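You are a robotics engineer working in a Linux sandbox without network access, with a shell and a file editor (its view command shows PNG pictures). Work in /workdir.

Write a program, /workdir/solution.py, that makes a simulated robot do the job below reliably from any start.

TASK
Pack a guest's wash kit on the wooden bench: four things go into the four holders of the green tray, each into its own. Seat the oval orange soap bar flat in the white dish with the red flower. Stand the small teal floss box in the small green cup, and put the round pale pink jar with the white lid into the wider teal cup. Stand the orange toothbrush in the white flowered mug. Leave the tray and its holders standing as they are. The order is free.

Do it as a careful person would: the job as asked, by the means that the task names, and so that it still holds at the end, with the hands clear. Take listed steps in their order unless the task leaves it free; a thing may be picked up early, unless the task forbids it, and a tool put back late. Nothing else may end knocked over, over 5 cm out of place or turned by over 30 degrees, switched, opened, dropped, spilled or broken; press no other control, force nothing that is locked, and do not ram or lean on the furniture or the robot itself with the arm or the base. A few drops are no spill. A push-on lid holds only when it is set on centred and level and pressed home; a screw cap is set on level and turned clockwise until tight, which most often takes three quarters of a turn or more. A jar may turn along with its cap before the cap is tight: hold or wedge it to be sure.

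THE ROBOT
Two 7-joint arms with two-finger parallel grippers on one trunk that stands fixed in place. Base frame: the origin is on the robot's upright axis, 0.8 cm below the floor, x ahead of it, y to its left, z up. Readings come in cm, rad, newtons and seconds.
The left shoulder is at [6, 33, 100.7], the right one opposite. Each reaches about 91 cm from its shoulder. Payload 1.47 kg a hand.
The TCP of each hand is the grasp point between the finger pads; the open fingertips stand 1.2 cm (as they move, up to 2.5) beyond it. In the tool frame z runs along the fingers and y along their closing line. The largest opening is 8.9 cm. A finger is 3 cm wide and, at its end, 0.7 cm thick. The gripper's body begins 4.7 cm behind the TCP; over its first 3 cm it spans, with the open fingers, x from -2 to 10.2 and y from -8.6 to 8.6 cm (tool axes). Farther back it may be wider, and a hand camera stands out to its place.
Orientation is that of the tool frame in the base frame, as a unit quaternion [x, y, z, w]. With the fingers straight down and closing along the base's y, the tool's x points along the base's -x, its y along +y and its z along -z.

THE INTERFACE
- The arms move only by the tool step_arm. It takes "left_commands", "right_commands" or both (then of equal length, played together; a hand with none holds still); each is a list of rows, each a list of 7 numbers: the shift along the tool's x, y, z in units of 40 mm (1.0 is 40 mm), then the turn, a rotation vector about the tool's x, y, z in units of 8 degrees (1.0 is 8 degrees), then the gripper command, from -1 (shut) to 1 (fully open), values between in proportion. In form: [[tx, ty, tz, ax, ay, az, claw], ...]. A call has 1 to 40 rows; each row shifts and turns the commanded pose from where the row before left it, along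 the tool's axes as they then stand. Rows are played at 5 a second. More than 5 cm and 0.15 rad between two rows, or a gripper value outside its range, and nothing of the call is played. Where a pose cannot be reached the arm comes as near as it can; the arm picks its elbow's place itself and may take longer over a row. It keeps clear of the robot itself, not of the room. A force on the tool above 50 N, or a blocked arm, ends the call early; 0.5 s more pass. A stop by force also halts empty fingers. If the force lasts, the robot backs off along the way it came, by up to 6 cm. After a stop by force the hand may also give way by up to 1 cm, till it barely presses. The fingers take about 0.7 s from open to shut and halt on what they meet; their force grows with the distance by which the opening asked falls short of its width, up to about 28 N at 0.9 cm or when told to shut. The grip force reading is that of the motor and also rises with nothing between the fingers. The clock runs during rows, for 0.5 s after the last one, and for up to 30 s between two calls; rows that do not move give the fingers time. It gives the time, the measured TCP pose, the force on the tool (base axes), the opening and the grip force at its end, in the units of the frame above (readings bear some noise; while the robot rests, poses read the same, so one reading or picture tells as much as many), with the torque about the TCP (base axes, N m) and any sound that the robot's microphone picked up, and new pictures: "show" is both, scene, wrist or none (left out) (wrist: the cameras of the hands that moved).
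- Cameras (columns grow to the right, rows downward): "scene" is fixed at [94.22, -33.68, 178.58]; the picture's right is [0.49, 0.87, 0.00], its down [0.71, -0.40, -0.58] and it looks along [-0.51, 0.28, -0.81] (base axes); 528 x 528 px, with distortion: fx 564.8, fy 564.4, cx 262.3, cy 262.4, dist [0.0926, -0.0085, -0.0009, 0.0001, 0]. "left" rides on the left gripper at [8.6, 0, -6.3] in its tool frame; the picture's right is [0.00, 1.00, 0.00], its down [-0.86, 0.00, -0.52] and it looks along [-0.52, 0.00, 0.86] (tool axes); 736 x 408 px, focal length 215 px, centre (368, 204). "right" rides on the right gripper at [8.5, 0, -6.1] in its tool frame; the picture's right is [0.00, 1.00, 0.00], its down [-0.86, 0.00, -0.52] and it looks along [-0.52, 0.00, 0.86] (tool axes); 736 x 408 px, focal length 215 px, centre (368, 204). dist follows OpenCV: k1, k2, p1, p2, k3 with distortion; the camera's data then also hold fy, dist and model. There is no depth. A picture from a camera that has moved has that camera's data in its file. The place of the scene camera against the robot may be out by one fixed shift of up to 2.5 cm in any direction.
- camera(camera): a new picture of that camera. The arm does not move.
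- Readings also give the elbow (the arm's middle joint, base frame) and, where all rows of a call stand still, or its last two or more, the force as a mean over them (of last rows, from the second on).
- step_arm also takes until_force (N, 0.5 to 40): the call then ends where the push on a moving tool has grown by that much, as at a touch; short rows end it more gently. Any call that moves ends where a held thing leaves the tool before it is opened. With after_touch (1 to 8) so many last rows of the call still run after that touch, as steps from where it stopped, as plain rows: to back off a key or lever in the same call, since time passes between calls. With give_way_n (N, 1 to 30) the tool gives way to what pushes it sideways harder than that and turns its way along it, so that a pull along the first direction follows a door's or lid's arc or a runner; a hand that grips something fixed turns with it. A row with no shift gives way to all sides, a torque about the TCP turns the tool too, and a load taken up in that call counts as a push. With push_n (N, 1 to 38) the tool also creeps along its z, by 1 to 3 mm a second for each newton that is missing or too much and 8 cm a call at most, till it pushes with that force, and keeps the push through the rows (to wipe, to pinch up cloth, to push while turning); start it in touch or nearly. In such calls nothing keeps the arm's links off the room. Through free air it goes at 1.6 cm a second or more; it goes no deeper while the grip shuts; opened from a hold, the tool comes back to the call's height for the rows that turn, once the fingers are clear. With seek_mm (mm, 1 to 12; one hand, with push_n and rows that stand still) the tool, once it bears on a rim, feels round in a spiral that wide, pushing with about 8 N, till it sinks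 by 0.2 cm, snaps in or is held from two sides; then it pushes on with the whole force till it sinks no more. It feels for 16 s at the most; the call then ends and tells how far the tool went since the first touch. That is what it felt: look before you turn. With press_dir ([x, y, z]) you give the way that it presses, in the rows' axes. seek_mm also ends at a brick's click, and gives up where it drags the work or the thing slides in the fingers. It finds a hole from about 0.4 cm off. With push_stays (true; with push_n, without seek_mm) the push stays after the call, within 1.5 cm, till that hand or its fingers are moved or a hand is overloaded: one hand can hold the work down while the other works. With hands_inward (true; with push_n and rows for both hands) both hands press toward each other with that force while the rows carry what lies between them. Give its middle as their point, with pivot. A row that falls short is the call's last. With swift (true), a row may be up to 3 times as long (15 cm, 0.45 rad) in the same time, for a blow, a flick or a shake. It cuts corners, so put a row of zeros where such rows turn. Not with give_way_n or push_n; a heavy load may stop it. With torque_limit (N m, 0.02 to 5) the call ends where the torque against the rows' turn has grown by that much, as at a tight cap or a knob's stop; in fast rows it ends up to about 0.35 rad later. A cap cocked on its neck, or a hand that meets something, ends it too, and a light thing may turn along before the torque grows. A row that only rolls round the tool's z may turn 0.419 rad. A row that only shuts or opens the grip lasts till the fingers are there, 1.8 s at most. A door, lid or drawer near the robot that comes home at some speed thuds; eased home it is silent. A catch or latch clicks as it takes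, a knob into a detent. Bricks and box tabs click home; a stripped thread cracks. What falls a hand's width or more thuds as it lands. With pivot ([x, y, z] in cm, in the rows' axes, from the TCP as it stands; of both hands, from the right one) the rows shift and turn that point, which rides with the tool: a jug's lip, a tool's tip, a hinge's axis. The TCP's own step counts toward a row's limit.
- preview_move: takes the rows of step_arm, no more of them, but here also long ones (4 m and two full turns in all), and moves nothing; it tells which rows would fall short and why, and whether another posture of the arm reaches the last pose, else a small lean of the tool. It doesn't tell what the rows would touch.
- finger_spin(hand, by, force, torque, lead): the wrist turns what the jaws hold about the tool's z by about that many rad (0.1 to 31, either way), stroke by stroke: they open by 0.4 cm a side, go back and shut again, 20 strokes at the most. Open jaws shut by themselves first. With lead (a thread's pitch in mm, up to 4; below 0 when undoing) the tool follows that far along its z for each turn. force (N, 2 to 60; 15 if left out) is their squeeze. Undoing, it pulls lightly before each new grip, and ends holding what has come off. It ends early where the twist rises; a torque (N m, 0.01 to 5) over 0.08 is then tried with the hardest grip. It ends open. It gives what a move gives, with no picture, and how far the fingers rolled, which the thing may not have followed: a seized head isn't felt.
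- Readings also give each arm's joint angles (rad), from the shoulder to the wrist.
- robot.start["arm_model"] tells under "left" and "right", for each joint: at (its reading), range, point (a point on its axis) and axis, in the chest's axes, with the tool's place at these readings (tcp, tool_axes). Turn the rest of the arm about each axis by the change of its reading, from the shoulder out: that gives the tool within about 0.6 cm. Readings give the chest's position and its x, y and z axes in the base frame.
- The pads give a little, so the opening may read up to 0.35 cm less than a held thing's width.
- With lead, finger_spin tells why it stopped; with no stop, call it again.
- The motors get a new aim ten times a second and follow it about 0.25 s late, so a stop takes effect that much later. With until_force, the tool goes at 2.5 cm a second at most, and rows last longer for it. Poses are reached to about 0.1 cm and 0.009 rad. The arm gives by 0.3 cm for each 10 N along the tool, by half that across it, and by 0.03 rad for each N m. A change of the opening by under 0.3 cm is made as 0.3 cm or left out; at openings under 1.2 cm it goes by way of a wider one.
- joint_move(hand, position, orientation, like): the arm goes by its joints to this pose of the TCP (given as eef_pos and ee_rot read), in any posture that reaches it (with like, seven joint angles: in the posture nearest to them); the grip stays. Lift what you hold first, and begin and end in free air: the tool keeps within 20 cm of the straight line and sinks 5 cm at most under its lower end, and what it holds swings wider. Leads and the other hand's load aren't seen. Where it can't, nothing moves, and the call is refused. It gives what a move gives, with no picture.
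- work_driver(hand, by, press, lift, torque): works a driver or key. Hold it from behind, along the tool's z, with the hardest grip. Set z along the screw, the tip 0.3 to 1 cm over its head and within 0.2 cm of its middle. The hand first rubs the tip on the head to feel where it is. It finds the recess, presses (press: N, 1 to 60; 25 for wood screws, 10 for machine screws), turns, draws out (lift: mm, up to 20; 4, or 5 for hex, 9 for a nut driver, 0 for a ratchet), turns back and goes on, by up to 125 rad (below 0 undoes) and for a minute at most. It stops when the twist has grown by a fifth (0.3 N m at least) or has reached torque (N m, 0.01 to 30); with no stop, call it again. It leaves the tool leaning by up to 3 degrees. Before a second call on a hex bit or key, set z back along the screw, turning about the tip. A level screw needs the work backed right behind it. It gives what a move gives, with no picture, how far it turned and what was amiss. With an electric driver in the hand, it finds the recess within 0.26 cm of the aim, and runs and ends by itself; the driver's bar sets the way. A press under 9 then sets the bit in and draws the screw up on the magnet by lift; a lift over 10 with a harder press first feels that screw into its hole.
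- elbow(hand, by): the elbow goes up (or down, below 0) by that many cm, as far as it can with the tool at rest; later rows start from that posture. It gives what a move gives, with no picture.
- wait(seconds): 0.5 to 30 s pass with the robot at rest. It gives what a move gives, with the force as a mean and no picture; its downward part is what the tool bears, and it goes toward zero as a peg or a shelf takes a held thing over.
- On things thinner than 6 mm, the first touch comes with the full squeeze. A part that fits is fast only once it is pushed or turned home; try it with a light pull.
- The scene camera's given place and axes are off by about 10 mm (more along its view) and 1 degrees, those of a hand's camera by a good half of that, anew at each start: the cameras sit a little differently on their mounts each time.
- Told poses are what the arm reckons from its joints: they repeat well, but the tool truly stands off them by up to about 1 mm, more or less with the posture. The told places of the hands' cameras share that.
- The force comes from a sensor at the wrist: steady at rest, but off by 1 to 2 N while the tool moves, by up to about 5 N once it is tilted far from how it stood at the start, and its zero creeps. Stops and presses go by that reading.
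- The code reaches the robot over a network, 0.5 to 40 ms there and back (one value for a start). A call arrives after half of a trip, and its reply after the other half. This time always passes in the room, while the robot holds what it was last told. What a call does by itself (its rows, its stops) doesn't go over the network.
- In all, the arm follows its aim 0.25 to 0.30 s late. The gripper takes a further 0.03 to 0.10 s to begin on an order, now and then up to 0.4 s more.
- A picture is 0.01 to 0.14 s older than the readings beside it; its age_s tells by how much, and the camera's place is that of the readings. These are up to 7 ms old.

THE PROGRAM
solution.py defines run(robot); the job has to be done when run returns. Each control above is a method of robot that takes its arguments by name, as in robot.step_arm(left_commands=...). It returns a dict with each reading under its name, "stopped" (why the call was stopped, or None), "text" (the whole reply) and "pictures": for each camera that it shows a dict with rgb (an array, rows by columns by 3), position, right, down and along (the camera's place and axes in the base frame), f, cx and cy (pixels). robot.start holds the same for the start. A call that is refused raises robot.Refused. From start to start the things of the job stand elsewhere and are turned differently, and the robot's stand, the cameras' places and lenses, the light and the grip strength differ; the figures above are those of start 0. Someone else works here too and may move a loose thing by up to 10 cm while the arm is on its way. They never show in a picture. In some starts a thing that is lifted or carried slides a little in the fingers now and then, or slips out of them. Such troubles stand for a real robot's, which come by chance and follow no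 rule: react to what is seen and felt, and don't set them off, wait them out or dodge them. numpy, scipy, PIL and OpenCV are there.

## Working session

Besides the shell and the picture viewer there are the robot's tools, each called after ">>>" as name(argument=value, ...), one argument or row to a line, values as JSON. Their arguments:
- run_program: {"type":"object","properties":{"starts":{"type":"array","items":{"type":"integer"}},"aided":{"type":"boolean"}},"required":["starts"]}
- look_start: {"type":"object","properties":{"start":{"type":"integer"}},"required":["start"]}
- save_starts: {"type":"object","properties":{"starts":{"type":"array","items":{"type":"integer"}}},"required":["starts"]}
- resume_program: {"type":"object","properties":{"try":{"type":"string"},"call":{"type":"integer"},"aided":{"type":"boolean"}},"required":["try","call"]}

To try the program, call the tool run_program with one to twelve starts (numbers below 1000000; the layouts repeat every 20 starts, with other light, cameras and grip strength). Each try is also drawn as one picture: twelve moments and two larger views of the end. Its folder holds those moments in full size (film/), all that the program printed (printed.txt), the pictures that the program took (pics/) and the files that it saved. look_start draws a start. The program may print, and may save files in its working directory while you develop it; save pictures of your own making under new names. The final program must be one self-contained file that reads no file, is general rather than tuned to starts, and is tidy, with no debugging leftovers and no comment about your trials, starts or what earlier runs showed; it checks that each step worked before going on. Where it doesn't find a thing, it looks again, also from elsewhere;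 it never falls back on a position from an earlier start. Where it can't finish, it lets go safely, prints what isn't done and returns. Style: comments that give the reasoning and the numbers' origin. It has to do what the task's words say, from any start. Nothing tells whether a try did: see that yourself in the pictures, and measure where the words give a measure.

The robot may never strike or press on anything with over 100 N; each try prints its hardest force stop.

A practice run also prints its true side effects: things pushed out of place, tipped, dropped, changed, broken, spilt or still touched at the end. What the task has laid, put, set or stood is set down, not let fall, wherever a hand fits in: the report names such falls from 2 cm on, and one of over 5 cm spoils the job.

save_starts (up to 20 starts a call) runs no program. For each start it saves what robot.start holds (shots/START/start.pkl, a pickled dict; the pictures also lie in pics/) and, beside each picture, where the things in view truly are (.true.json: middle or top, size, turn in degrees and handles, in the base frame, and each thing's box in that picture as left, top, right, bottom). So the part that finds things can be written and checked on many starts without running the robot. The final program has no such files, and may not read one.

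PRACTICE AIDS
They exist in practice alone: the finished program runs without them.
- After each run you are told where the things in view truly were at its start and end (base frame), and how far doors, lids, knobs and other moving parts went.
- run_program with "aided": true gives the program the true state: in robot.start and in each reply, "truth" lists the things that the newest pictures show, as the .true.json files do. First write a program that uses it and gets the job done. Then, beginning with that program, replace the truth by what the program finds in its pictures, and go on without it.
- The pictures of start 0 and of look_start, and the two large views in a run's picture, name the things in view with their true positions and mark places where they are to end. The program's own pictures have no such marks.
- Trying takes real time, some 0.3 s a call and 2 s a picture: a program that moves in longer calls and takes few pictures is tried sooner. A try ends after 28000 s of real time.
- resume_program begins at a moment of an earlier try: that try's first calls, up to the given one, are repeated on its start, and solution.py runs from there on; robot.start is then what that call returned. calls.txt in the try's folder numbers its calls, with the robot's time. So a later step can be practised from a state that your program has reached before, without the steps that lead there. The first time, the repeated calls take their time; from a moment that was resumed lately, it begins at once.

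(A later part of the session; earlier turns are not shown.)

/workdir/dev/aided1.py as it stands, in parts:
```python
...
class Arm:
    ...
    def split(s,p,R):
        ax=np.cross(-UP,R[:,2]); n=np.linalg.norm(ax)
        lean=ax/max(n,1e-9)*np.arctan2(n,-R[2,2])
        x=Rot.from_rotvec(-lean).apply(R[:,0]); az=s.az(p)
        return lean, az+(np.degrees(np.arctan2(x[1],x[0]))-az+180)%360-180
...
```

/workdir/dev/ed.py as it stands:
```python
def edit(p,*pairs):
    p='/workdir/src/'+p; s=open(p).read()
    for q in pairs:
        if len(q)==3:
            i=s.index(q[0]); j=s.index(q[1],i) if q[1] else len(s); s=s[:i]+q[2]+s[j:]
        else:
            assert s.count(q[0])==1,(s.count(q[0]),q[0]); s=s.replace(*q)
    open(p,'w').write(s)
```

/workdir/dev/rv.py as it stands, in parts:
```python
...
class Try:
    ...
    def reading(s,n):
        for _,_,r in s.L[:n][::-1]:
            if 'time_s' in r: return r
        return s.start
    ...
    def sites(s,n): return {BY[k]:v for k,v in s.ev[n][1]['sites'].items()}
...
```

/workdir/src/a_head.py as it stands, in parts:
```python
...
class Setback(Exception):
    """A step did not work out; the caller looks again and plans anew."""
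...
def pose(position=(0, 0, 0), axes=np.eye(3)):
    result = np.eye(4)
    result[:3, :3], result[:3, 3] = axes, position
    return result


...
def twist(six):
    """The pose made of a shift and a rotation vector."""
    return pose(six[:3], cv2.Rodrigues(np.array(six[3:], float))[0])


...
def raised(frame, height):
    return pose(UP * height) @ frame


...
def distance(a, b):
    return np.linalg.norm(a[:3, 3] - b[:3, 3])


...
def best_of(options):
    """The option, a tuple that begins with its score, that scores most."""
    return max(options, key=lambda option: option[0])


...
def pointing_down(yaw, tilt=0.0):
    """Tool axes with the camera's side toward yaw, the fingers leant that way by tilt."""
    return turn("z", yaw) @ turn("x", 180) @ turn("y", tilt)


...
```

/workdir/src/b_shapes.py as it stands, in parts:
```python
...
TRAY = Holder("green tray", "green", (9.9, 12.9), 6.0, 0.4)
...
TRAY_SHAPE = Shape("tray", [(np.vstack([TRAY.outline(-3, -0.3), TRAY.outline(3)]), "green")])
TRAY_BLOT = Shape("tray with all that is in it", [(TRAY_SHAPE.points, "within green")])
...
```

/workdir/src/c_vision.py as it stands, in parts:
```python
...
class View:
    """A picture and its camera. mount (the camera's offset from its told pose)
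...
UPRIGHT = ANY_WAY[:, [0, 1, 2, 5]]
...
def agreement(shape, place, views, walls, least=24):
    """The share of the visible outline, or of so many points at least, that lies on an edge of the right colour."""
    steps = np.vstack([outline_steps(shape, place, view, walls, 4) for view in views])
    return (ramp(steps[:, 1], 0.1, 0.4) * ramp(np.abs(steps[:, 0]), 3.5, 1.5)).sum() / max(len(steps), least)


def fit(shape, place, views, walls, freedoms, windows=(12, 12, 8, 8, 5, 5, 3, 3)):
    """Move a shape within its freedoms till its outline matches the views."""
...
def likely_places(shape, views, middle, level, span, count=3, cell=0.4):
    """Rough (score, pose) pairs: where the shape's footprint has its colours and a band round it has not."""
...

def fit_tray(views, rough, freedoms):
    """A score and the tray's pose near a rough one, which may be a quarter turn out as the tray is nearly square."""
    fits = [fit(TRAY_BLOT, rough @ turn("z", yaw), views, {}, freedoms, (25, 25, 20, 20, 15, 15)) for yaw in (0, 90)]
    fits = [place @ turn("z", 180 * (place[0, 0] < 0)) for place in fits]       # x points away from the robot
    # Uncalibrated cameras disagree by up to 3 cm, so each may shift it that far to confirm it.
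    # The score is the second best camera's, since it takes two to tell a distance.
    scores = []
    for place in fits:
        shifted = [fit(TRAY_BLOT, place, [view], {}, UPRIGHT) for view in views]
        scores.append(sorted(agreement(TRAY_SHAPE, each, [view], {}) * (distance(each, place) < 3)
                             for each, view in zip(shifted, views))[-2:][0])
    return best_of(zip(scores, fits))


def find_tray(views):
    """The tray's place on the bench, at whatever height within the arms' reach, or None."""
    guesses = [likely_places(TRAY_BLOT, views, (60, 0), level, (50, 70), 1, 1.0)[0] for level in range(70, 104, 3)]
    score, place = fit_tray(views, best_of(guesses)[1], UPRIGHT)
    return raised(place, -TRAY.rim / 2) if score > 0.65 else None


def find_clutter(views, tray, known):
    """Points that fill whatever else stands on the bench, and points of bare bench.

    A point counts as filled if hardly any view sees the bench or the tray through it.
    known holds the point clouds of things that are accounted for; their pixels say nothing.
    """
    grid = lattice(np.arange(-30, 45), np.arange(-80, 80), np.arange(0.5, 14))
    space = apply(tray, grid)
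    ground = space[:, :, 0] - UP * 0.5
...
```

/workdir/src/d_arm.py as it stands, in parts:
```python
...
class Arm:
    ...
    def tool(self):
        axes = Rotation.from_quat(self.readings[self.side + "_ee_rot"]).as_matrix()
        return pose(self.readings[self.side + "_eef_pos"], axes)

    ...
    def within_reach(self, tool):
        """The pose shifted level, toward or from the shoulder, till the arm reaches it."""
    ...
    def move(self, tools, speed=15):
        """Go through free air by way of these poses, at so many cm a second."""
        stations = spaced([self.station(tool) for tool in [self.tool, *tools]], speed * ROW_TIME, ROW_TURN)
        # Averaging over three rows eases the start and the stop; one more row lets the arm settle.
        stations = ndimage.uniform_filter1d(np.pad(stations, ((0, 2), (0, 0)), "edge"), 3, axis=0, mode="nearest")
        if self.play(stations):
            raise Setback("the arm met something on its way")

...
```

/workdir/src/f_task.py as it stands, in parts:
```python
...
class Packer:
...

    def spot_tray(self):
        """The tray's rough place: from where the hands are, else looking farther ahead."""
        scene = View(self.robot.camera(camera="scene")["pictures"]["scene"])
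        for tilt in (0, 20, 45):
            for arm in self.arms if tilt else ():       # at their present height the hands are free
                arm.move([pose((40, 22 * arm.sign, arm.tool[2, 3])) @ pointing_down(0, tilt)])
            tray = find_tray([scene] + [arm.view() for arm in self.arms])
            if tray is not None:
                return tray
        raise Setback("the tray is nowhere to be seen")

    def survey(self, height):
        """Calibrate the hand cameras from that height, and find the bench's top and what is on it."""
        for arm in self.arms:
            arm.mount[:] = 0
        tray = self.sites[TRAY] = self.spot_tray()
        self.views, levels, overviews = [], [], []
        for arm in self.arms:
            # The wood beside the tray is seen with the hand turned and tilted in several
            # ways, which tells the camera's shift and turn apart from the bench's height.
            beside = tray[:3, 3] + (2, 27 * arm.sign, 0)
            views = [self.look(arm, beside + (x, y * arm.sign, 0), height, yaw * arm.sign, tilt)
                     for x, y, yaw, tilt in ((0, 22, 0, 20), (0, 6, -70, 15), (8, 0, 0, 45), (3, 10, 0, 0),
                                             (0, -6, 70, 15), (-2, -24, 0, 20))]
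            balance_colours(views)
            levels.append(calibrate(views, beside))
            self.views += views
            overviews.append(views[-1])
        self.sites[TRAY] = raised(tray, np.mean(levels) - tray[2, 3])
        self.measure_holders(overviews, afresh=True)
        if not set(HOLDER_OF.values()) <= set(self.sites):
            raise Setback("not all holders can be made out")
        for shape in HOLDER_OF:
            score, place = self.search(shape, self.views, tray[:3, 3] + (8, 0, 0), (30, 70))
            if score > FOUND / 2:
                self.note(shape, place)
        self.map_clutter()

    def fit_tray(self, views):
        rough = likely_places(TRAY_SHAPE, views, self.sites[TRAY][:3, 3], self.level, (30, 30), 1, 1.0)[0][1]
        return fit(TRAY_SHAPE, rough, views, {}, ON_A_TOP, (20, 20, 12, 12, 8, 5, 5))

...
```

```bash
cd /workdir/dev && python - <<'E'
from ed import edit
edit('c_vision.py',
('def fit_tray(','def find_clutter','''def find_tray(views):
    """The tray's place on the bench, at whatever height within the arms' reach, or None."""
    guesses = [likely_places(TRAY_BLOT, views, (60, 0), level, (50, 70), 1, 1.0)[0] for level in range(70, 104, 3)]
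    place = fit(TRAY_BLOT, best_of(guesses)[1], views, {}, UPRIGHT, (25, 25, 20, 20, 15, 15))
    # The hands will trust this height, so two cameras must confirm it. Uncalibrated, they
    # disagree by some cm. A tray that is a quarter turn out would still score over a half.
    witnesses = 0
    for view in views:
        seen = fit(TRAY_BLOT, place, [view], {}, UPRIGHT)
        witnesses += distance(seen, place) < 5 and agreement(TRAY_SHAPE, seen, [view], {}) > 0.7
    return raised(place, -TRAY.rim / 2) if witnesses >= 2 else None


'''))
edit('f_task.py',
('    def spot_tray','    def survey','''    def spot_tray(self):
        """The tray's rough place: from where the hands are, else looking farther ahead."""
        for tilt in (0, 20, 45):
            for arm in self.arms if tilt else ():       # at their first height the hands are known to be free
                height = self.robot.start[arm.side + "_eef_pos"][2]
                ahead = pose((40, 22 * arm.sign, height)) @ pointing_down(0, tilt)
                arm.move([arm.within_reach(raised(arm.tool, height - arm.tool[2, 3])), ahead])
            scene = View(self.robot.camera(camera="scene")["pictures"]["scene"])
            tray = find_tray([scene] + [arm.view() for arm in self.arms])
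            if tray is not None:
                return tray
        raise Setback("the tray is nowhere to be seen")

'''),
("        self.sites[TRAY] = raised(tray, np.mean","""        if np.ptp(levels) > 0.7:
            raise Setback("the two cameras disagree on the bench's height")
        self.sites[TRAY] = raised(tray, np.mean"""),
("rough = likely_places(TRAY_SHAPE,","rough = likely_places(TRAY_BLOT,"))
E
python t4.py; cat > moved.py <<'E'
from rv import *
T=Try(sys.argv[1],sys.argv[2]); last={}
for n,(name,k,r) in enumerate(T.L,1):
    for t in r.get('truth') or []:
        if 'centre' in t and any(w in t['name'] for w in sys.argv[3:]):
            c=np.array(t['centre']); p=last.get(t['name'])
            if p is not None and np.linalg.norm(c-p[1])>.25: print(p[0],n,t['name'],c-p[1],[x for x in k])
            last[t['name']]=n,c
E
python moved.py 16 131 beaker; python moved.py 16 134 beaker; awk -F'[][ ]' '$2>305 && $2<440' ../runs/016_start131/out.txt | grep -v holders| cut -c1-210 | head -24;  awk -F'[][ ]' '$2>295 && $2<370' ../runs/016_start134/out.txt | grep -v holders| cut -c1-130
```

```text
013/125 [ 1.4  -0.2  -2.53  1.11]
67 [0.62 0.64 0.95 0.67] [2.03 1.6  2.53 2.29] 20.268140077590942
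341 342 rinsing beaker [-0.7 -8.7  0. ] ['right_commands']
356 357 rinsing beaker [-0.6 -9.8  0. ] ['right_commands']
[308 506s] DROP toothbrush [  6.56 -12.52  29.  ] -> [ 18.91 -15.31   0.62] tilt 179
[316 520s] seated toothbrush 0.00 [67.36 -0.11 94.62] err [-12.44   7.29   8.72] dyaw -18 tilt 179
[322 528s] seated toothbrush 0.00 [67.34 -0.22 94.62] err [-12.46   7.18   8.72] dyaw -21 tilt 179
[327 537s] search toothbrush 0.77 [79.83 -7.43 85.86] err [ 0.03 -0.03 -0.04] dyaw -1 tilt 179
[331 542s] search toothbrush 0.81 [79.82 -7.38 85.86] err [ 0.02  0.02 -0.04] dyaw -0 tilt 179
[332 542s] plan toothbrush right 8.2 w1.1 (21,60,48)
[335 549s] confirm toothbrush 0.63 shift 0.09 [79.76 -7.32 85.86] err [-0.04  0.08 -0.04] dyaw -0 tilt 179
[339 557s] confirm toothbrush 0.83 shift 0.11 [79.65 -7.32 85.86] err [-0.15  0.08 -0.04] dyaw -0 tilt 179
[341 560s] picked 1.15 28.6
[344 564s] load belief 0.54 [ 65.09 -31.68  87.58] err [-0.21  0.42 -0.02] dyaw 1 tilt 180 fit 0.55 [ 65.58 -31.68  87.83] err [0.28 0.42 0.23] dyaw 1 tilt 180 turned 1 1 
[350 574s] lowered True bench [ 58.53 -32.27] (-1,60,28) short 0.35
[354 580s] search toothbrush 0.86 [ 54.11 -32.31  85.86] err [-11.29  -0.11  -0.04] dyaw 0 tilt 179
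[358 584s] search toothbrush 0.86 [ 65.5  -32.28  85.86] err [ 0.1  -0.08 -0.04] dyaw 0 tilt 179
[362 589s] search toothbrush 0.88 [ 65.46 -32.29  85.86] err [ 0.06 -0.09 -0.04] dyaw 0 tilt 179
[363 589s] preview: right hand would fall short: row 3, 4, 5, 6, 7, 8, 9, 10, 11, 12, 13, 14, 15, 16, 17 (row 3: joint 1, 6 at its end (1 is at the shoulder); short by 2.6 cm and 0.052 rad; 
[364 589s] preview: right hand would fall short: row 3, 4, 5, 6, 7, 8, 9, 10, 11, 12, 13, 14, 15, 16, 17 (row 3: joint 1, 6 at its end (1 is at the shoulder); short by 2.6 cm and 0.052 rad; 
[365 589s] preview: right hand would fall short: row 4, 5, 6, 7, 8, 9, 10, 11, 12, 13, 14, 15, 16 (row 4: joint 6 at its end (1 is at the shoulder); short by 2.8 cm and 0.035 rad; another po
[366 589s] preview: right hand would fall short: row 4, 5, 6, 7, 8, 9, 10, 11, 12, 13, 14, 15, 16 (row 4: joint 6 at its end (1 is at the shoulder); short by 2.8 cm and 0.035 rad; another po
[367 589s] preview: right hand would fall short: row 2, 3, 4, 5, 6, 7, 8, 9, 10, 11, 12, 13, 14, 15, 16, 17, 18, 20, 21 (row 2: joint 1, 6 at its end (1 is at the shoulder); short by 1.1 cm 
[368 589s] preview: right hand would fall short: row 2, 3, 4, 5, 6, 7, 8, 9, 10, 11, 12, 13, 14, 15, 16, 17, 18 (row 2: joint 1, 6 at its end (1 is at the shoulder); short by 1.1 cm and 0.03
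[369 589s] plan toothbrush right 4.0 w1.1 (-1,15,45)
[372 595s] confirm toothbrush 0.95 shift 0.09 [ 65.54 -32.26  85.86] err [ 0.14 -0.06 -0.04] dyaw 0 tilt 179
[376 601s] confirm toothbrush 0.95 shift 0.03 [ 65.51 -32.26  85.86] err [ 0.11 -0.06 -0.04] dyaw 0 tilt 179
[378 604s] picked 1.15 27.9
[300 458s] search toothbrush 0.79 [ 77.1  -11.63  86.  ] err [-0.   -0.13 -0.  ] dyaw 0 tilt 179
[304 464s] search toothbrush 0.73 [ 77.11 -11.61  86.  ] err [ 0.01 -0.11 -0.  ] dyaw 0 tilt 179
[308 472s] search toothbrush 0.59 [ 77.19 -11.58  86.  ] err [ 0.09 -0.08 -0.  ] dyaw 0 tilt 179
[312 480s] search toothbrush 0.45 [ 73.37 -14.01  86.  ] err [-3.73 -2.51 -0.  ] dyaw 1 tilt 179
[316 485s] search toothbrush 0.62 [ 75.3  -12.75  86.  ] err [-1.8  -1.25 -0.  ] dyaw 1 tilt 179
[320 494s] search toothbrush 0.57 [ 77.15 -11.64  86.  ] err [ 0.05 -0.14 -0.  ] dyaw -0 tilt 179
[324 502s] search toothbrush 0.58 [ 77.11 -11.61  86.  ] err [ 0.01 -0.11 -0.  ] dyaw 1 tilt 179
[328 508s] search toothbrush 0.61 [ 77.11 -11.59  86.  ] err [ 0.01 -0.09 -0.  ] dyaw 0 tilt 179
[332 515s] search toothbrush 0.61 [ 77.15 -11.59  86.  ] err [ 0.05 -0.09 -0.  ] dyaw 0 tilt 179
[337 528s] search toothbrush 0.44 [ 68.92 -12.28  86.  ] err [-8.18 -0.78 -0.  ] dyaw 67 tilt 179
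[342 538s] search toothbrush 0.91 [ 77.12 -11.59  86.  ] err [ 0.02 -0.09 -0.  ] dyaw 0 tilt 179
[346 544s] search toothbrush 0.70 [ 77.15 -11.61  86.  ] err [ 0.05 -0.11 -0.  ] dyaw 0 tilt 179
[347 544s] plan toothbrush right 4.1 w1.1 (17,30,51)
[350 552s] confirm toothbrush 0.78 shift 0.26 [ 77.36 -11.46  86.  ] err [ 0.26  0.04 -0.  ] dyaw 0 tilt 179
[354 558s] confirm toothbrush 0.76 shift 0.07 [ 77.42 -11.41  86.  ] err [ 0.32  0.09 -0.  ] dyaw 0 tilt 179
[356 561s] picked 1.15 28.2
[359 565s] load belief 0.83 [ 65.39 -31.35  87.9 ] err [ 0.09 -0.15 -0.1 ] dyaw -0 tilt 178 fit 0.87 [ 65.2  -31.35  88.11] err [-
[365 575s] lowered True bench [ 59.7  -31.38] (-2,30,35) short 0.06
[369 579s] search toothbrush 0.88 [ 54.32 -31.57  86.  ] err [-10.98  -0.27  -0.  ] dyaw 1 tilt 179
```

```bash
cd /workdir/dev && cat > t3.py <<'E'
from rv import *
T=Try(16,131)
print([j['range'] for j in T.start['arm_model']['right']['joints']] if 'joints' in T.start['arm_model']['right'] else T.start['arm_model']['right'])
for n in (30,200,331,334,341,342,350,353,357,362,378,387,399,422,434,454,487):
    r=T.reading(n); print(n,np.array(r['right_joint angles']),r['right_elbow'],r['right_eef_pos'])
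print(T.L[362][2]['text'])
# how far from the commanded end do free moves finish?
for d in sorted(glob.glob('/workdir/runs/01[2356]*/log.pkl')):
    run,st=d.split('/')[-2].split('_start'); T=Try(run,st); o=[]
    for n,(name,k,r) in enumerate(T.L,1):
        if name!='step_arm' or r.get('stopped') or not r: continue
        side=[x for x in k if x.endswith('_commands')][0][:-9]; X=tool(T.reading(n-1),side)
        for row in k[side+'_commands']: X=X@twist([*np.array(row[:3])*4,*np.radians(np.array(row[3:6])*8)])
        if distance(X,tool(r,side))>.5: o.append(f'{n}:{distance(X,tool(r,side)):.1f}')
    if o: print(T.tag,o)
E
python t3.py
```

```text
{'at': [0.9999, -0.27175, -0.32097, 1.62752, -0.08744, 1.77151, -2.46894], 'range': [[-3.05433, 3.05433], [-2.02458, 2.05949], [-3.05433, 3.05433], [-0.05236, 3.15905], [-3.05433, 3.05433], [-1.65806, 3.10669], [-3.05433, 3.05433]], 'point': [[6.0, -33.0, 0.0], [6.0, -33.0, 0.0], [1.75, -39.62, 28.22], [5.74, -36.47, 29.56], [31.2, -17.05, 43.97], [31.2, -17.05, 43.97], [37.15, -12.32, 34.27]], 'axis': [[0.0, 0.0, 1.0], [-0.8415, 0.5403, 0.0], [-0.145, -0.2259, 0.9633], [-0.6342, 0.7685, 0.0847], [0.7664, 0.6105, 0.1997], [-0.6229, 0.7823, -0.001], [0.0008, -0.0006, -1.0]], 'slides': [False, False, False, False, False, False, False], 'tcp': [37.16, -12.33, 19.29], 'tool_axes': [[-1.0, 0.0002, -0.0008], [0.0002, 1.0, -0.0006], [0.0008, -0.0006, -1.0]]}
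30 [ 0.17 -0.69 -0.28  2.56  0.61  0.71 -0.26] [-8.43, -36.91, 126.48] [46.72, -30.35, 109.09]
200 [ 0.04  0.39 -0.02  1.69  0.01  1.06 -0.66] [22.11, -32.5, 125.71] [63.34, -31.98, 91.15]
331 [ 2.8  -0.66 -2.14  1.36 -0.64  1.16  0.34] [26.6, -35.69, 122.12] [68.71, -11.26, 100.96]
334 [ 2.32 -0.69 -2.17  2.19 -0.73 -0.31 -0.13] [23.4, -45.41, 121.38] [66.35, -15.54, 93.54]
341 [ 2.71 -0.85 -2.38  1.86 -0.55 -0.28 -0.24] [29.88, -39.9, 117.1] [73.63, -9.24, 90.4]
342 [ 2.53 -0.33 -2.43  2.66  0.23 -0.86 -0.29] [18.89, -37.8, 127.11] [58.46, -32.12, 89.98]
350 [ 2.4   0.   -2.36  2.86  0.04 -0.77 -0.01] [11.28, -32.79, 129.99] [53.38, -32.23, 93.55]
353 [ 2.82 -0.95 -1.8   1.01  2.08 -1.5  -2.64] [30.91, -36.01, 116.71] [61.35, -24.3, 100.95]
357 [ 1.69 -0.62 -1.15  2.06  2.4  -1.2  -2.37] [12.63, -47.5, 125.79] [42.39, -32.49, 101.03]
362 [ 2.59 -0.83 -1.74  1.33  2.18 -1.39 -2.54] [27.71, -40.2, 119.81] [57.66, -25.9, 100.92]
378 [ 2.63 -1.04 -1.9   1.19  2.03 -1.29 -2.54] [31.3, -41.29, 114.09] [63.89, -32.2, 90.72]
387 [ 2.59 -1.01 -1.81  1.18  2.04 -1.37 -2.56] [30.39, -42.0, 115.19] [62.77, -33.23, 94.72]
399 [ 2.62 -0.81 -1.81  1.28  2.21 -1.38 -2.57] [27.71, -39.7, 119.88] [58.56, -26.71, 100.96]
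422 [ 2.32 -0.68 -1.77  1.73  2.26 -1.12 -2.38] [22.9, -43.6, 122.81] [53.83, -30.36, 94.79]
434 [ 2.25 -0.6  -1.54  1.76  2.38 -1.21 -2.49] [20.41, -42.49, 125.01] [49.09, -24.48, 101.0]
454 [ 3.06 -0.73 -1.97  1.74  0.81 -1.01 -1.22] [27.29, -29.9, 121.2] [67.21, 0.86, 111.88]
487 [ 1.77 -1.3  -0.79  2.14  1.99 -1.23 -1.91] [15.19, -58.91, 112.0] [46.74, -30.34, 109.29]
right hand would fall short: row 3, 4, 5, 6, 7, 8, 9, 10, 11, 12, 13, 14, 15, 16, 17 (row 3: joint 1, 6 at its end (1 is at the shoulder); short by 2.6 cm and 0.052 rad; another posture of the arm reaches the last pose)
015/124 ['112:2.5', '114:1.2', '116:26.5', '119:25.5', '123:25.0', '126:24.5', '129:24.0', '146:23.5', '149:22.7', '153:22.2', '156:21.7', '159:21.4', '176:21.1', '179:20.7', '183:20.4', '186:20.0', '189:19.6']
015/126 ['53:4.1']
016/131 ['148:0.7', '149:0.6', '359:1.6', '396:2.2']
016/133 ['37:1.7', '39:1.9', '41:3.0', '43:0.7', '45:0.6']
```

```bash
cd /workdir && wc -l src/*.py && cat src/a_head.py src/d_arm.py src/e_plan.py
```

```text
  129 src/a_head.py
  115 src/b_shapes.py
  434 src/c_vision.py
  149 src/d_arm.py
  216 src/e_plan.py
  479 src/f_task.py
 1522 total
"""Pack a wash kit: soap, floss box, jar and toothbrush go into their holders.

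Outline
  1. Both hand cameras survey the bench. The wood grain calibrates their mounts
     and gives the bench's height.
  2. The tray, the holders and the four things are measured by fitting their
     known outlines to several pictures at once.
  3. For each thing a grip is chosen that the arm reaches, and that keeps the
     hand clear, both where the thing lies and at its holder.
  4. The thing is looked at again before the grip, in the hand and in the
     holder. If it has moved, slid or fallen, the step is planned anew.

Lengths are in cm, angles in degrees unless they are joint angles or rotation
vectors, and poses are 4 x 4 matrices in the base frame.
"""
import itertools
from collections import namedtuple
from contextlib import contextmanager

import cv2
import numpy as np
from scipy import ndimage
from scipy.optimize import least_squares
from scipy.spatial import cKDTree, distance_matrix
from scipy.spatial.transform import Rotation

UP = np.array([0.0, 0.0, 1.0])


class Setback(Exception):
    """A step did not work out; the caller looks again and plans anew."""


class DeadEnd(Setback):
    """Trying the same again at once would not help."""


@contextmanager
def reporting(subject):
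    """Print a setback and go on after the block."""
    try:
        yield
    except Setback as trouble:
        print(f"{subject}: {trouble}.")


# ---------------------------------------------------------------- geometry

def pose(position=(0, 0, 0), axes=np.eye(3)):
    result = np.eye(4)
    result[:3, :3], result[:3, 3] = axes, position
    return result


def turn(axis, degrees):
    return pose(axes=Rotation.from_euler(axis, degrees, degrees=True).as_matrix())


def twist(six):
    """The pose made of a shift and a rotation vector."""
    return pose(six[:3], cv2.Rodrigues(np.array(six[3:], float))[0])


def inverse(frame):
    return pose(-frame[:3, :3].T @ frame[:3, 3], frame[:3, :3].T)


def apply(frame, points):
    return np.asarray(points, float) @ frame[:3, :3].T + frame[:3, 3]


def raised(frame, height):
    return pose(UP * height) @ frame


def unit(vectors):
    return vectors / np.maximum(np.linalg.norm(vectors, axis=-1, keepdims=True), 1e-9)


def heading(vector):
    return np.degrees(np.arctan2(vector[1], vector[0]))


def angle_between(a, b):
    return np.degrees(np.arccos(np.clip(unit(a) @ unit(b), -1, 1)))


def wrapped(degrees):
    return (degrees + 180) % 360 - 180


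def distance(a, b):
    return np.linalg.norm(a[:3, 3] - b[:3, 3])


def cheapest(options):
    """The option, a tuple that begins with its cost, that costs least."""
    return min(options, key=lambda option: option[0])


def best_of(options):
    """The option, a tuple that begins with its score, that scores most."""
    return max(options, key=lambda option: option[0])


def lying_along(position, along):
    """The pose with this x axis and a level y axis."""
    side = unit(np.cross(UP, along))
    return pose(position, np.column_stack([along, side, np.cross(along, side)]))


def pointing_down(yaw, tilt=0.0):
    """Tool axes with the camera's side toward yaw, the fingers leant that way by tilt."""
    return turn("z", yaw) @ turn("x", 180) @ turn("y", tilt)


def ring(a, b, z, power=2.0, count=48):
    """Points round a level ellipse; a power over 2 makes it squarer."""
    t = np.linspace(0, 2 * np.pi, count, endpoint=False)
    radius = (np.abs(np.cos(t)) ** power + np.abs(np.sin(t)) ** power) ** (-1 / power)
    return np.column_stack([a * radius * np.cos(t), b * radius * np.sin(t), np.full(count, z)])


def lattice(*axes):
    return np.stack(np.meshgrid(*axes, indexing="ij"), -1).astype(float)


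def corners(*spans):
    return lattice(*spans).reshape(-1, 3)


# ---------------------------------------------------------------- the arms

ROW_TIME = 0.2
ROW_TURN = 7.5          # degrees in a row; the robot refuses more than 8.6
STRETCH = (22, 64.5)    # shoulder to wrist: folded, and just short of straight (29.8 + 35.1)


def tool_at(station):
    """The tool's pose at a station: x, y, z, lean about x and y, yaw."""
    return twist([*station[:3], *np.radians(station[3:5]), 0]) @ pointing_down(station[5])


def spaced(stations, step, degrees):
    """Stations along a path, no farther apart than step and degrees."""
    legs = np.diff(stations, axis=0)
    lengths = np.maximum(np.linalg.norm(legs[:, :3], axis=1) / step,
                         (np.linalg.norm(legs[:, 3:5], axis=1) + np.abs(legs[:, 5])) / degrees)
    run = np.append(0, np.cumsum(lengths + 1e-6))
    at = np.linspace(0, run[-1], int(run[-1]) + 2)
    return np.column_stack([np.interp(at, run, column) for column in np.transpose(stations)])


class Arm:
    def __init__(self, robot, side):
        self.robot, self.side, self.readings = robot, side, robot.start
        self.sign = 1 if side == "left" else -1
        self.shoulder = np.array([6, 33 * self.sign, 100.7])
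        self.mount, self.cast = np.zeros(6), np.zeros(2)
        self.claw = 1.0
        self.load = None        # the shape in the fingers and its pose in the tool frame
        self.slipped = False

    @property
    def tool(self):
        axes = Rotation.from_quat(self.readings[self.side + "_ee_rot"]).as_matrix()
        return pose(self.readings[self.side + "_eef_pos"], axes)

    @property
    def opening(self):
        return self.readings[self.side + "_gripper_width"]

    def station(self, tool):
        """The inverse of tool_at. The last joint is mid-range with the camera turned
        away from the shoulder, so yaw is counted from there and never crosses its stop."""
        lean = unit(np.cross(-UP, tool[:3, 2])) * angle_between(-UP, tool[:3, 2])
        yaw = heading(Rotation.from_rotvec(-lean, degrees=True).apply(tool[:3, 0]))
        outward = heading(tool[:3, 3] - self.shoulder)
        return np.array([*tool[:3, 3], *lean[:2], outward + wrapped(yaw - outward)])

    def wrist(self, tool):
        """The wrist joint: by the arm's model 24.7 cm behind the TCP and 7.6 off its axis."""
        along = tool[:3, 2]
        out = tool[:3, 3] - 24.7 * along - self.shoulder
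        return self.shoulder + out - 7.6 * unit(out - along * (out @ along))

    def stretch(self, tool):
        return np.linalg.norm(self.wrist(tool) - self.shoulder)

    def strain(self, tool):
        """How awkward a pose is: about 1 near a limit of the arm, infinite beyond it."""
        stretch, station = self.stretch(tool), self.station(tool)
        lean = np.linalg.norm(station[3:5])
        roll = abs(station[5] - heading(self.wrist(tool) - self.shoulder))
        if not STRETCH[0] < stretch < STRETCH[1] or roll > 160 or lean > 83:
            return np.inf
        return (2 * ramp(stretch, 60, STRETCH[1]) ** 2 + 2 * ramp(stretch, 32, STRETCH[0]) ** 2
                + (roll / 140) ** 2 + (lean / 70) ** 2 + ramp(tool[1, 3] * self.sign, 0, -20))

    def within_reach(self, tool):
        """The pose shifted level, toward or from the shoulder, till the arm reaches it."""
        for _ in range(80):
            stretch = self.stretch(tool)
            if STRETCH[0] < stretch < STRETCH[1]:
                break
            outward = unit((tool[:3, 3] - self.shoulder) * (1, 1, 0))
            tool = pose(outward * (0.5 if stretch <= STRETCH[0] else -0.5)) @ tool
        return tool

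    def commands(self, stations):
        poses = [self.tool] + [tool_at(station) for station in stations]
        steps = [inverse(before) @ after for before, after in zip(poses, poses[1:])]
        rows = [[*step[:3, 3] / 4, *Rotation.from_matrix(step[:3, :3]).as_rotvec(degrees=True) / 8, self.claw]
                for step in steps]
        return {self.side + "_commands": np.array(rows).tolist()}

    def can_pass(self, tools):
        """Ask the robot, which knows its joints and its own body, about a way through these poses."""
        stations = np.vstack([np.linspace(self.station(before), self.station(after), 6)[1:]
                              for before, after in zip([self.tool, *tools], tools)])
        try:
            reply = self.robot.preview_move(**self.commands(stations))
        except self.robot.Refused:
            return False
        return "would fall short: row" not in reply["text"]

    def step(self, **arguments):
        try:
            self.readings = self.robot.step_arm(**arguments)
        except self.robot.Refused as refusal:
            raise Setback(f"the robot refused a move ({refusal})") from None

    def play(self, stations, **options):
        """Run through stations, a row each. Gives whether a force ended the motion."""
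        for first in range(0, len(stations), 40):
            self.step(**self.commands(stations[first:first + 40]), **options)
            stopped = self.readings["stopped"]
            # The thinnest hold, on the brush's neck, reads 0.8 cm.
            if self.load and (self.opening < 0.3 or "left the tool" in (stopped or "")):
                self.slipped = True
                raise Setback("it slipped from the fingers")
            if stopped:
                return True
        return False

    def move(self, tools, speed=15):
        """Go through free air by way of these poses, at so many cm a second."""
        stations = spaced([self.station(tool) for tool in [self.tool, *tools]], speed * ROW_TIME, ROW_TURN)
        # Averaging over three rows eases the start and the stop; one more row lets the arm settle.
        stations = ndimage.uniform_filter1d(np.pad(stations, ((0, 2), (0, 0)), "edge"), 3, axis=0, mode="nearest")
        if self.play(stations):
            raise Setback("the arm met something on its way")

    def feel(self, tool, speed, force=2.0):
        """Go straight toward a pose till something pushes back. Gives whether it did."""
        stations = spaced([self.station(self.tool), self.station(tool)], speed * ROW_TIME, ROW_TURN)
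        return self.play(stations[1:], until_force=force)

    def set_opening(self, width):
        self.claw, self.load, self.slipped = min(2 * width / FULL_OPENING - 1, 1.0), None, False
        self.step(**{self.side + "_commands": [[0] * 6 + [float(self.claw)]]})

    def view(self):
        picture = self.robot.camera(camera=self.side)["pictures"][self.side]
        return View(picture, self.mount, self.cast, self.tool, self.opening)

    def vantage(self, target, height, yaw=0, tilt=15):
        """A pose that shows target to the camera from that height above it; yaw counts
        from straight out. Tilt and place give way as little as the arm's reach demands."""
        options = []
        for leaning in range(-5, 61, 5):
            axes = pointing_down(heading(target - self.shoulder) + yaw, leaning)
            # The middle of what the fingers leave free lies 22 degrees off the tool's axis.
            sight = (axes @ turn("y", -22))[:3, 2]
            wanted = pose(target + sight * height / sight[2]) @ axes @ pose(-CAMERA)
            tool = self.within_reach(wanted)
            options.append((abs(leaning - tilt) / 10 + distance(tool, wanted) / 2 + self.strain(tool), tool))
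        return cheapest(options)[1]


# ---------------------------------------------------------------- planning

class Obstacles:
    """Points to keep clear of, and the bench's top under them."""

    def __init__(self, points, level):
        self.points, self.level = points, level

    def box_gaps(self, frame, boxes):
        """The room round each box and its mirror image in y; below 0 where it is run into."""
        local = apply(inverse(frame), self.points)
        local[:, 1] = np.abs(local[:, 1])
        local = local[((local > boxes.min((0, 2)) - 3) & (local < boxes.max((0, 2)) + 3)).all(1)]
        beyond = np.abs(local[:, None] - boxes.mean(2)) - np.ptp(boxes, axis=2) / 2
        return (np.linalg.norm(beyond.clip(0), axis=2) + np.minimum(beyond.max(2), 0)).min(0, initial=3)

    def heights(self, frame, boxes):
        """How far above the bench each box and its mirror image end."""
        up = np.array([frame[2, 0], -abs(frame[2, 1]), frame[2, 2]])
        return frame[2, 3] + (boxes * up[:, None]).min(2).sum(1) - self.level

    def gaps(self, arm, tool, opening):
        """The room round each part of the hand, and round the wrist joint (6.5 cm in radius)."""
        boxes, wrist = hand_boxes(opening), arm.wrist(tool)
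        at_wrist = np.linalg.norm(self.points - wrist, axis=1).min(initial=wrist[2] - self.level) - 6.5
        return np.append(np.minimum(self.box_gaps(tool, boxes), self.heights(tool, boxes)), at_wrist)

    def altitude(self, arm, tool):
        """The height over the bench of the lowest point of the hand and its load."""
        lowest = self.heights(tool, hand_boxes(arm.opening)).min()
        if arm.load:
            lowest = min(lowest, apply(tool @ arm.load[1], arm.load[0].points)[:, 2].min() - self.level)
        return lowest

    def room(self, arm, tool):
        gaps = self.gaps(arm, tool, arm.opening)
        if arm.load:
            gaps = np.append(gaps, self.box_gaps(tool @ arm.load[1], arm.load[0].box[None]))
        return gaps.min()

    def route(self, arm, goal):
        """Poses that lead up, across and down to goal, as low as leaves 2 cm of room."""
        path = [tool_at(station) for station in spaced([arm.station(arm.tool), arm.station(goal)], 3, 15)]
        enough = min(2, self.room(arm, arm.tool), self.room(arm, goal)) - 0.1
        options = []
        for rise in range(0, 16, 2):
            altitude = max(self.altitude(arm, arm.tool), self.altitude(arm, goal)) + rise
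            tools = [arm.within_reach(raised(tool, altitude - self.altitude(arm, tool))) for tool in path]
            options.append((enough - min(self.room(arm, tool) for tool in tools), tools))
            if options[-1][0] <= 0:
                break
        return cheapest(options)[1] + [goal]


# tool is the tool's pose in the thing's frame; width is the thing's between the pads.
Grip = namedtuple("Grip", "cost tool width")
# source is the thing's pose once the fingers have squared it up; way is hover, grip and lift.
Pick = namedtuple("Pick", "cost source opening way")
# way is the tool's pose above the holder's rim and at letting go.
Ending = namedtuple("Ending", "cost holder site way")
Plan = namedtuple("Plan", "cost arm grip pick ending")

SPARE = 1.6         # the fingers come down this much wider than the thing
LIFT = 2.5          # a load is carried no higher than need be, so that a fall does no harm
HOVER = 7.0         # fingertips at this height pass over any of the four things


def grip_at(cost, end, yaw, tilt, width):
    """The grip that has the middle of the fingers' ends at this point of the thing."""
    return Grip(cost, pose(end) @ pointing_down(yaw, tilt) @ pose(-UP * fingertip_reach(width)), width)


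def dip(tilt):
    """How far the lower corner of a leaning finger lies below the middle of its end."""
    return 1.5 * abs(np.sin(np.radians(tilt)))


def packing_grips(shape):
    """Grips that leave the fingers room in the shape's holder."""
    tilts = (0, 8, -8, 15, -15, 22, -22, 30, -30, 38, 45, 52)
    if shape is JAR:
        # The fingers don't fit between jar and cup. Held by the lid alone, it gets 2.8 cm deep into it.
        return [grip_at(abs(t) / 8, (0, 0, 0.75), 0, t, 5.2) for t in tilts if abs(t) <= 30]
    if shape is FLOSS:
        # Across its thickness and near its top, the fingers just fit into the tapered cup with it.
        return [grip_at(cost + abs(t) / 6, (0, 0, z), 0, t, 1.8)
                for t in tilts if abs(t) <= 15 for cost, z in ((0, 1.0), (3, 1.4))]
    if shape is SOAP:
        # The pads reach well past its widest line. End to end it is held less surely.
        return [grip_at(cost + abs(t) / 30, (0, 0, max(-1.0, dip(t) - 1.2)), yaw, t, width)
                for t in tilts for cost, yaw, width in ((0, 0, 3.9), (1.5, 90, 6.4))]
    # The brush is held by its neck (x 2.5 to 6.4), which stays above the mug's rim. A hand that
    # leans over the head has less far to turn, but must keep off the bristles, 1.4 cm up.
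    grips = []
    for t, way in itertools.product(tilts, (1, -1)):
        x = 5.95 - 1.4 * np.tan(np.radians(max(t * way, 0))) - 1.5 * np.cos(np.radians(t))
        grips.append(grip_at((t / 35) ** 2, (x, 0, dip(t) - 0.45), 90 + 90 * way, t, 0.8))
    return grips


def fetching_grips(shape):
    """Grips that only serve to bring a thing out of an awkward place."""
    tilts = (-25, 0, 15, 30, 45, 60)
    if shape is BRUSH:
        return [grip_at(abs(x) / 8, (x, 0, dip(t) - 0.45), yaw, t, width) for t in tilts for yaw in (0, 180)
                for x, width in ((-8, 1.05), (-4.5, 1.15), (-1, 1.1), (3, 0.9))]
    if shape is JAR:
        return [grip_at(0, (0, 0, z), 0, t, 5.2) for t in tilts for z in (0.9, -0.3)]
    low = (lambda t: max(-0.6, dip(t) - 1.3)) if shape is SOAP else (lambda t: 0.7)
    return [grip_at(yaw / 90, (0, 0, low(t)), yaw, t, 2 * half)
            for t in tilts for yaw, half in ((0, shape.box[1, 1]), (90, shape.box[0, 1]))]


def righting_grips(shape):
    """Grips from all round, for a thing that has tumbled. The hand can lean by 30 degrees
    one way and 60 the other, so one that stands on its head takes two moves."""
    grips = []
    for yaw, tilt in itertools.product((0,) if shape is JAR else (0, 90), (-120, -90, -60, -30, 60, 90, 120, 150, 200)):
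        sine, cosine = np.sin(np.radians(tilt)), np.cos(np.radians(tilt))
        under = turn("z", yaw)[:3, 0] * np.sign(sine)
        depth, width = np.abs(turn("z", yaw)[:2, :2]) @ shape.box[:2, 1]
        # The fingers' corners stay 0.15 cm short of the side on which it lies.
        grips.append(grip_at(0, under * min(depth - 0.15 - 1.5 * abs(cosine), 0.8 * abs(sine)), yaw, tilt, 2 * width))
    return grips


def likenesses(shape, place):
    """The poses in which the shape looks the same."""
    if shape is BRUSH:      # its stem is round, so any side of it may count as the top
        return [lying_along(place[:3, 3], place[:3, 0])]
    if shape is JAR:
        return [place @ turn("z", yaw) for yaw in range(0, 360, 15)]
    return [place] + [place @ turn(axis, 180) for axis in ("xyz" if shape is SOAP else "z")]


def seats(shape, holder):
    """Yield a cost and the thing's poses in the holder's frame: above the rim, and set down."""
    entry = max(holder.rim, 0 if holder is BARE_SPOT else TRAY.rim) + 2
    for yaw in range(-180, 180, 15):
        axes = turn("z", yaw)
        if holder is MUG:
            # The brush goes in head up, leaning by 18 degrees, which leaves 1 cm between it and the
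            # mug at the floor and at the rim. So it has little way to tip when it is let go.
            leaning = turn("y", -72) @ pose((9.45, 0, 0))
            yield 0, axes @ pose((0, 0, entry)) @ leaning, axes @ pose((-1.5, 0, holder.floor + 0.1)) @ leaning
            continue
        # The dish's flat is long enough for the soap only about lengthwise.
        # From the bench, the brush is easiest to stand up with its head away from the robot.
        cost = abs(wrapped(2 * yaw)) / 20 if holder is DISH else abs(yaw) / 60 * (shape is BRUSH)
        if holder is not DISH or cost < 2:
            yield cost, shape.resting(axes, 0, 0, entry), shape.resting(axes, 0, 0, holder.floor)
        # What can't be righted in one move is laid down, with its top not away from the robot.
        for rest in (axes @ each for each in shape.rests if holder is BARE_SPOT and abs(each[2, 2]) < 0.5):
            for lying in (rest, rest @ turn("z", 180)) if rest[0, 2] < 0.1 else ():
                yield 15, shape.resting(lying, 0, 0, entry), shape.resting(lying, 0, 0, 0)


def backed_off(tool, level):
    """The pose drawn back along the fingers till their tips are about at level."""
    return tool @ pose(-UP * max((level - tool[2, 3]) / max(-tool[2, 2], 0.4) + 2.5, 3))


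def best_few(options, count):
    return sorted((option for option in options if option.cost < np.inf), key=lambda option: option.cost)[:count]


class Planner:
    """Chooses how a shape is taken and set down.

    Nothing may be run into among the fixed obstacles; the clutter's bulk is only an upper bound.
    Tool poses near those that have failed before cost more.
    """

    def __init__(self, shape, fixed, clutter, failures):
        self.shape, self.fixed, self.clutter, self.failures = shape, fixed, clutter, failures

    def effort(self, arm, opening, tool, way):
        cost = max(arm.strain(each) for each in way)
        if cost == np.inf:
            return cost
        gaps = self.fixed.gaps(arm, tool, opening)
        if gaps.min() < -0.15:
            return np.inf
        cost += 3 * (ramp(gaps, 1.5, 0) ** 2).sum() + 4 * (ramp(self.clutter.gaps(arm, tool, opening), 1.5, -1) ** 2).sum()
        return cost + 3 * sum(distance(tool, failed) < 1.5 and np.abs(tool - failed)[:3, :3].max() < 0.3
                              for failed in self.failures)

    def picks(self, arm, grip, place, skews):
        """skews are the angles by which the closing fingers may turn the thing on the bench."""
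        for square, skew in itertools.product(likenesses(self.shape, place), skews):
            pivot = pose(apply(square @ grip.tool, UP * (fingertip_reach(grip.width) - 0.5)))
            source = pivot @ turn("z", skew) @ inverse(pivot) @ square
            # A 3 cm wide finger set at an angle to the thing needs more room.
            opening = grip.width + SPARE + 3 * np.tan(np.radians(abs(skew)))
            tool = source @ grip.tool
            way = [backed_off(tool, self.fixed.level + HOVER), tool, raised(tool, LIFT)]
            if opening <= FULL_OPENING:
                yield Pick(abs(skew) / 12 + self.effort(arm, opening, tool, way), source, opening, way)

    def endings(self, arm, grip, holder, site):
        for cost, entry, home in seats(self.shape, holder):
            tool = site @ home @ grip.tool
            if holder is TEAL_CUP:      # the way down ends with the fingertips on its rim
                tips = apply(tool, corners((-1.5, 1.5), [0], [fingertip_reach(grip.width)]))
                tool = raised(tool, site[2, 3] + holder.rim - tips[:, 2].min())
            way = [site @ entry @ grip.tool, tool]
            yield Ending(cost + self.effort(arm, grip.width + 0.5, tool, way), holder, site, way)

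    def plans(self, arms, place, grips, holder, site, skews=(0,)):
        for arm, grip in itertools.product(arms, grips):
            picks = best_few(self.picks(arm, grip, place, skews), 2)
            endings = best_few(self.endings(arm, grip, holder, site), 2) if picks else []
            for pick, ending in itertools.product(picks, endings):
                yield Plan(grip.cost + pick.cost + ending.cost, arm, grip, pick, ending)
```

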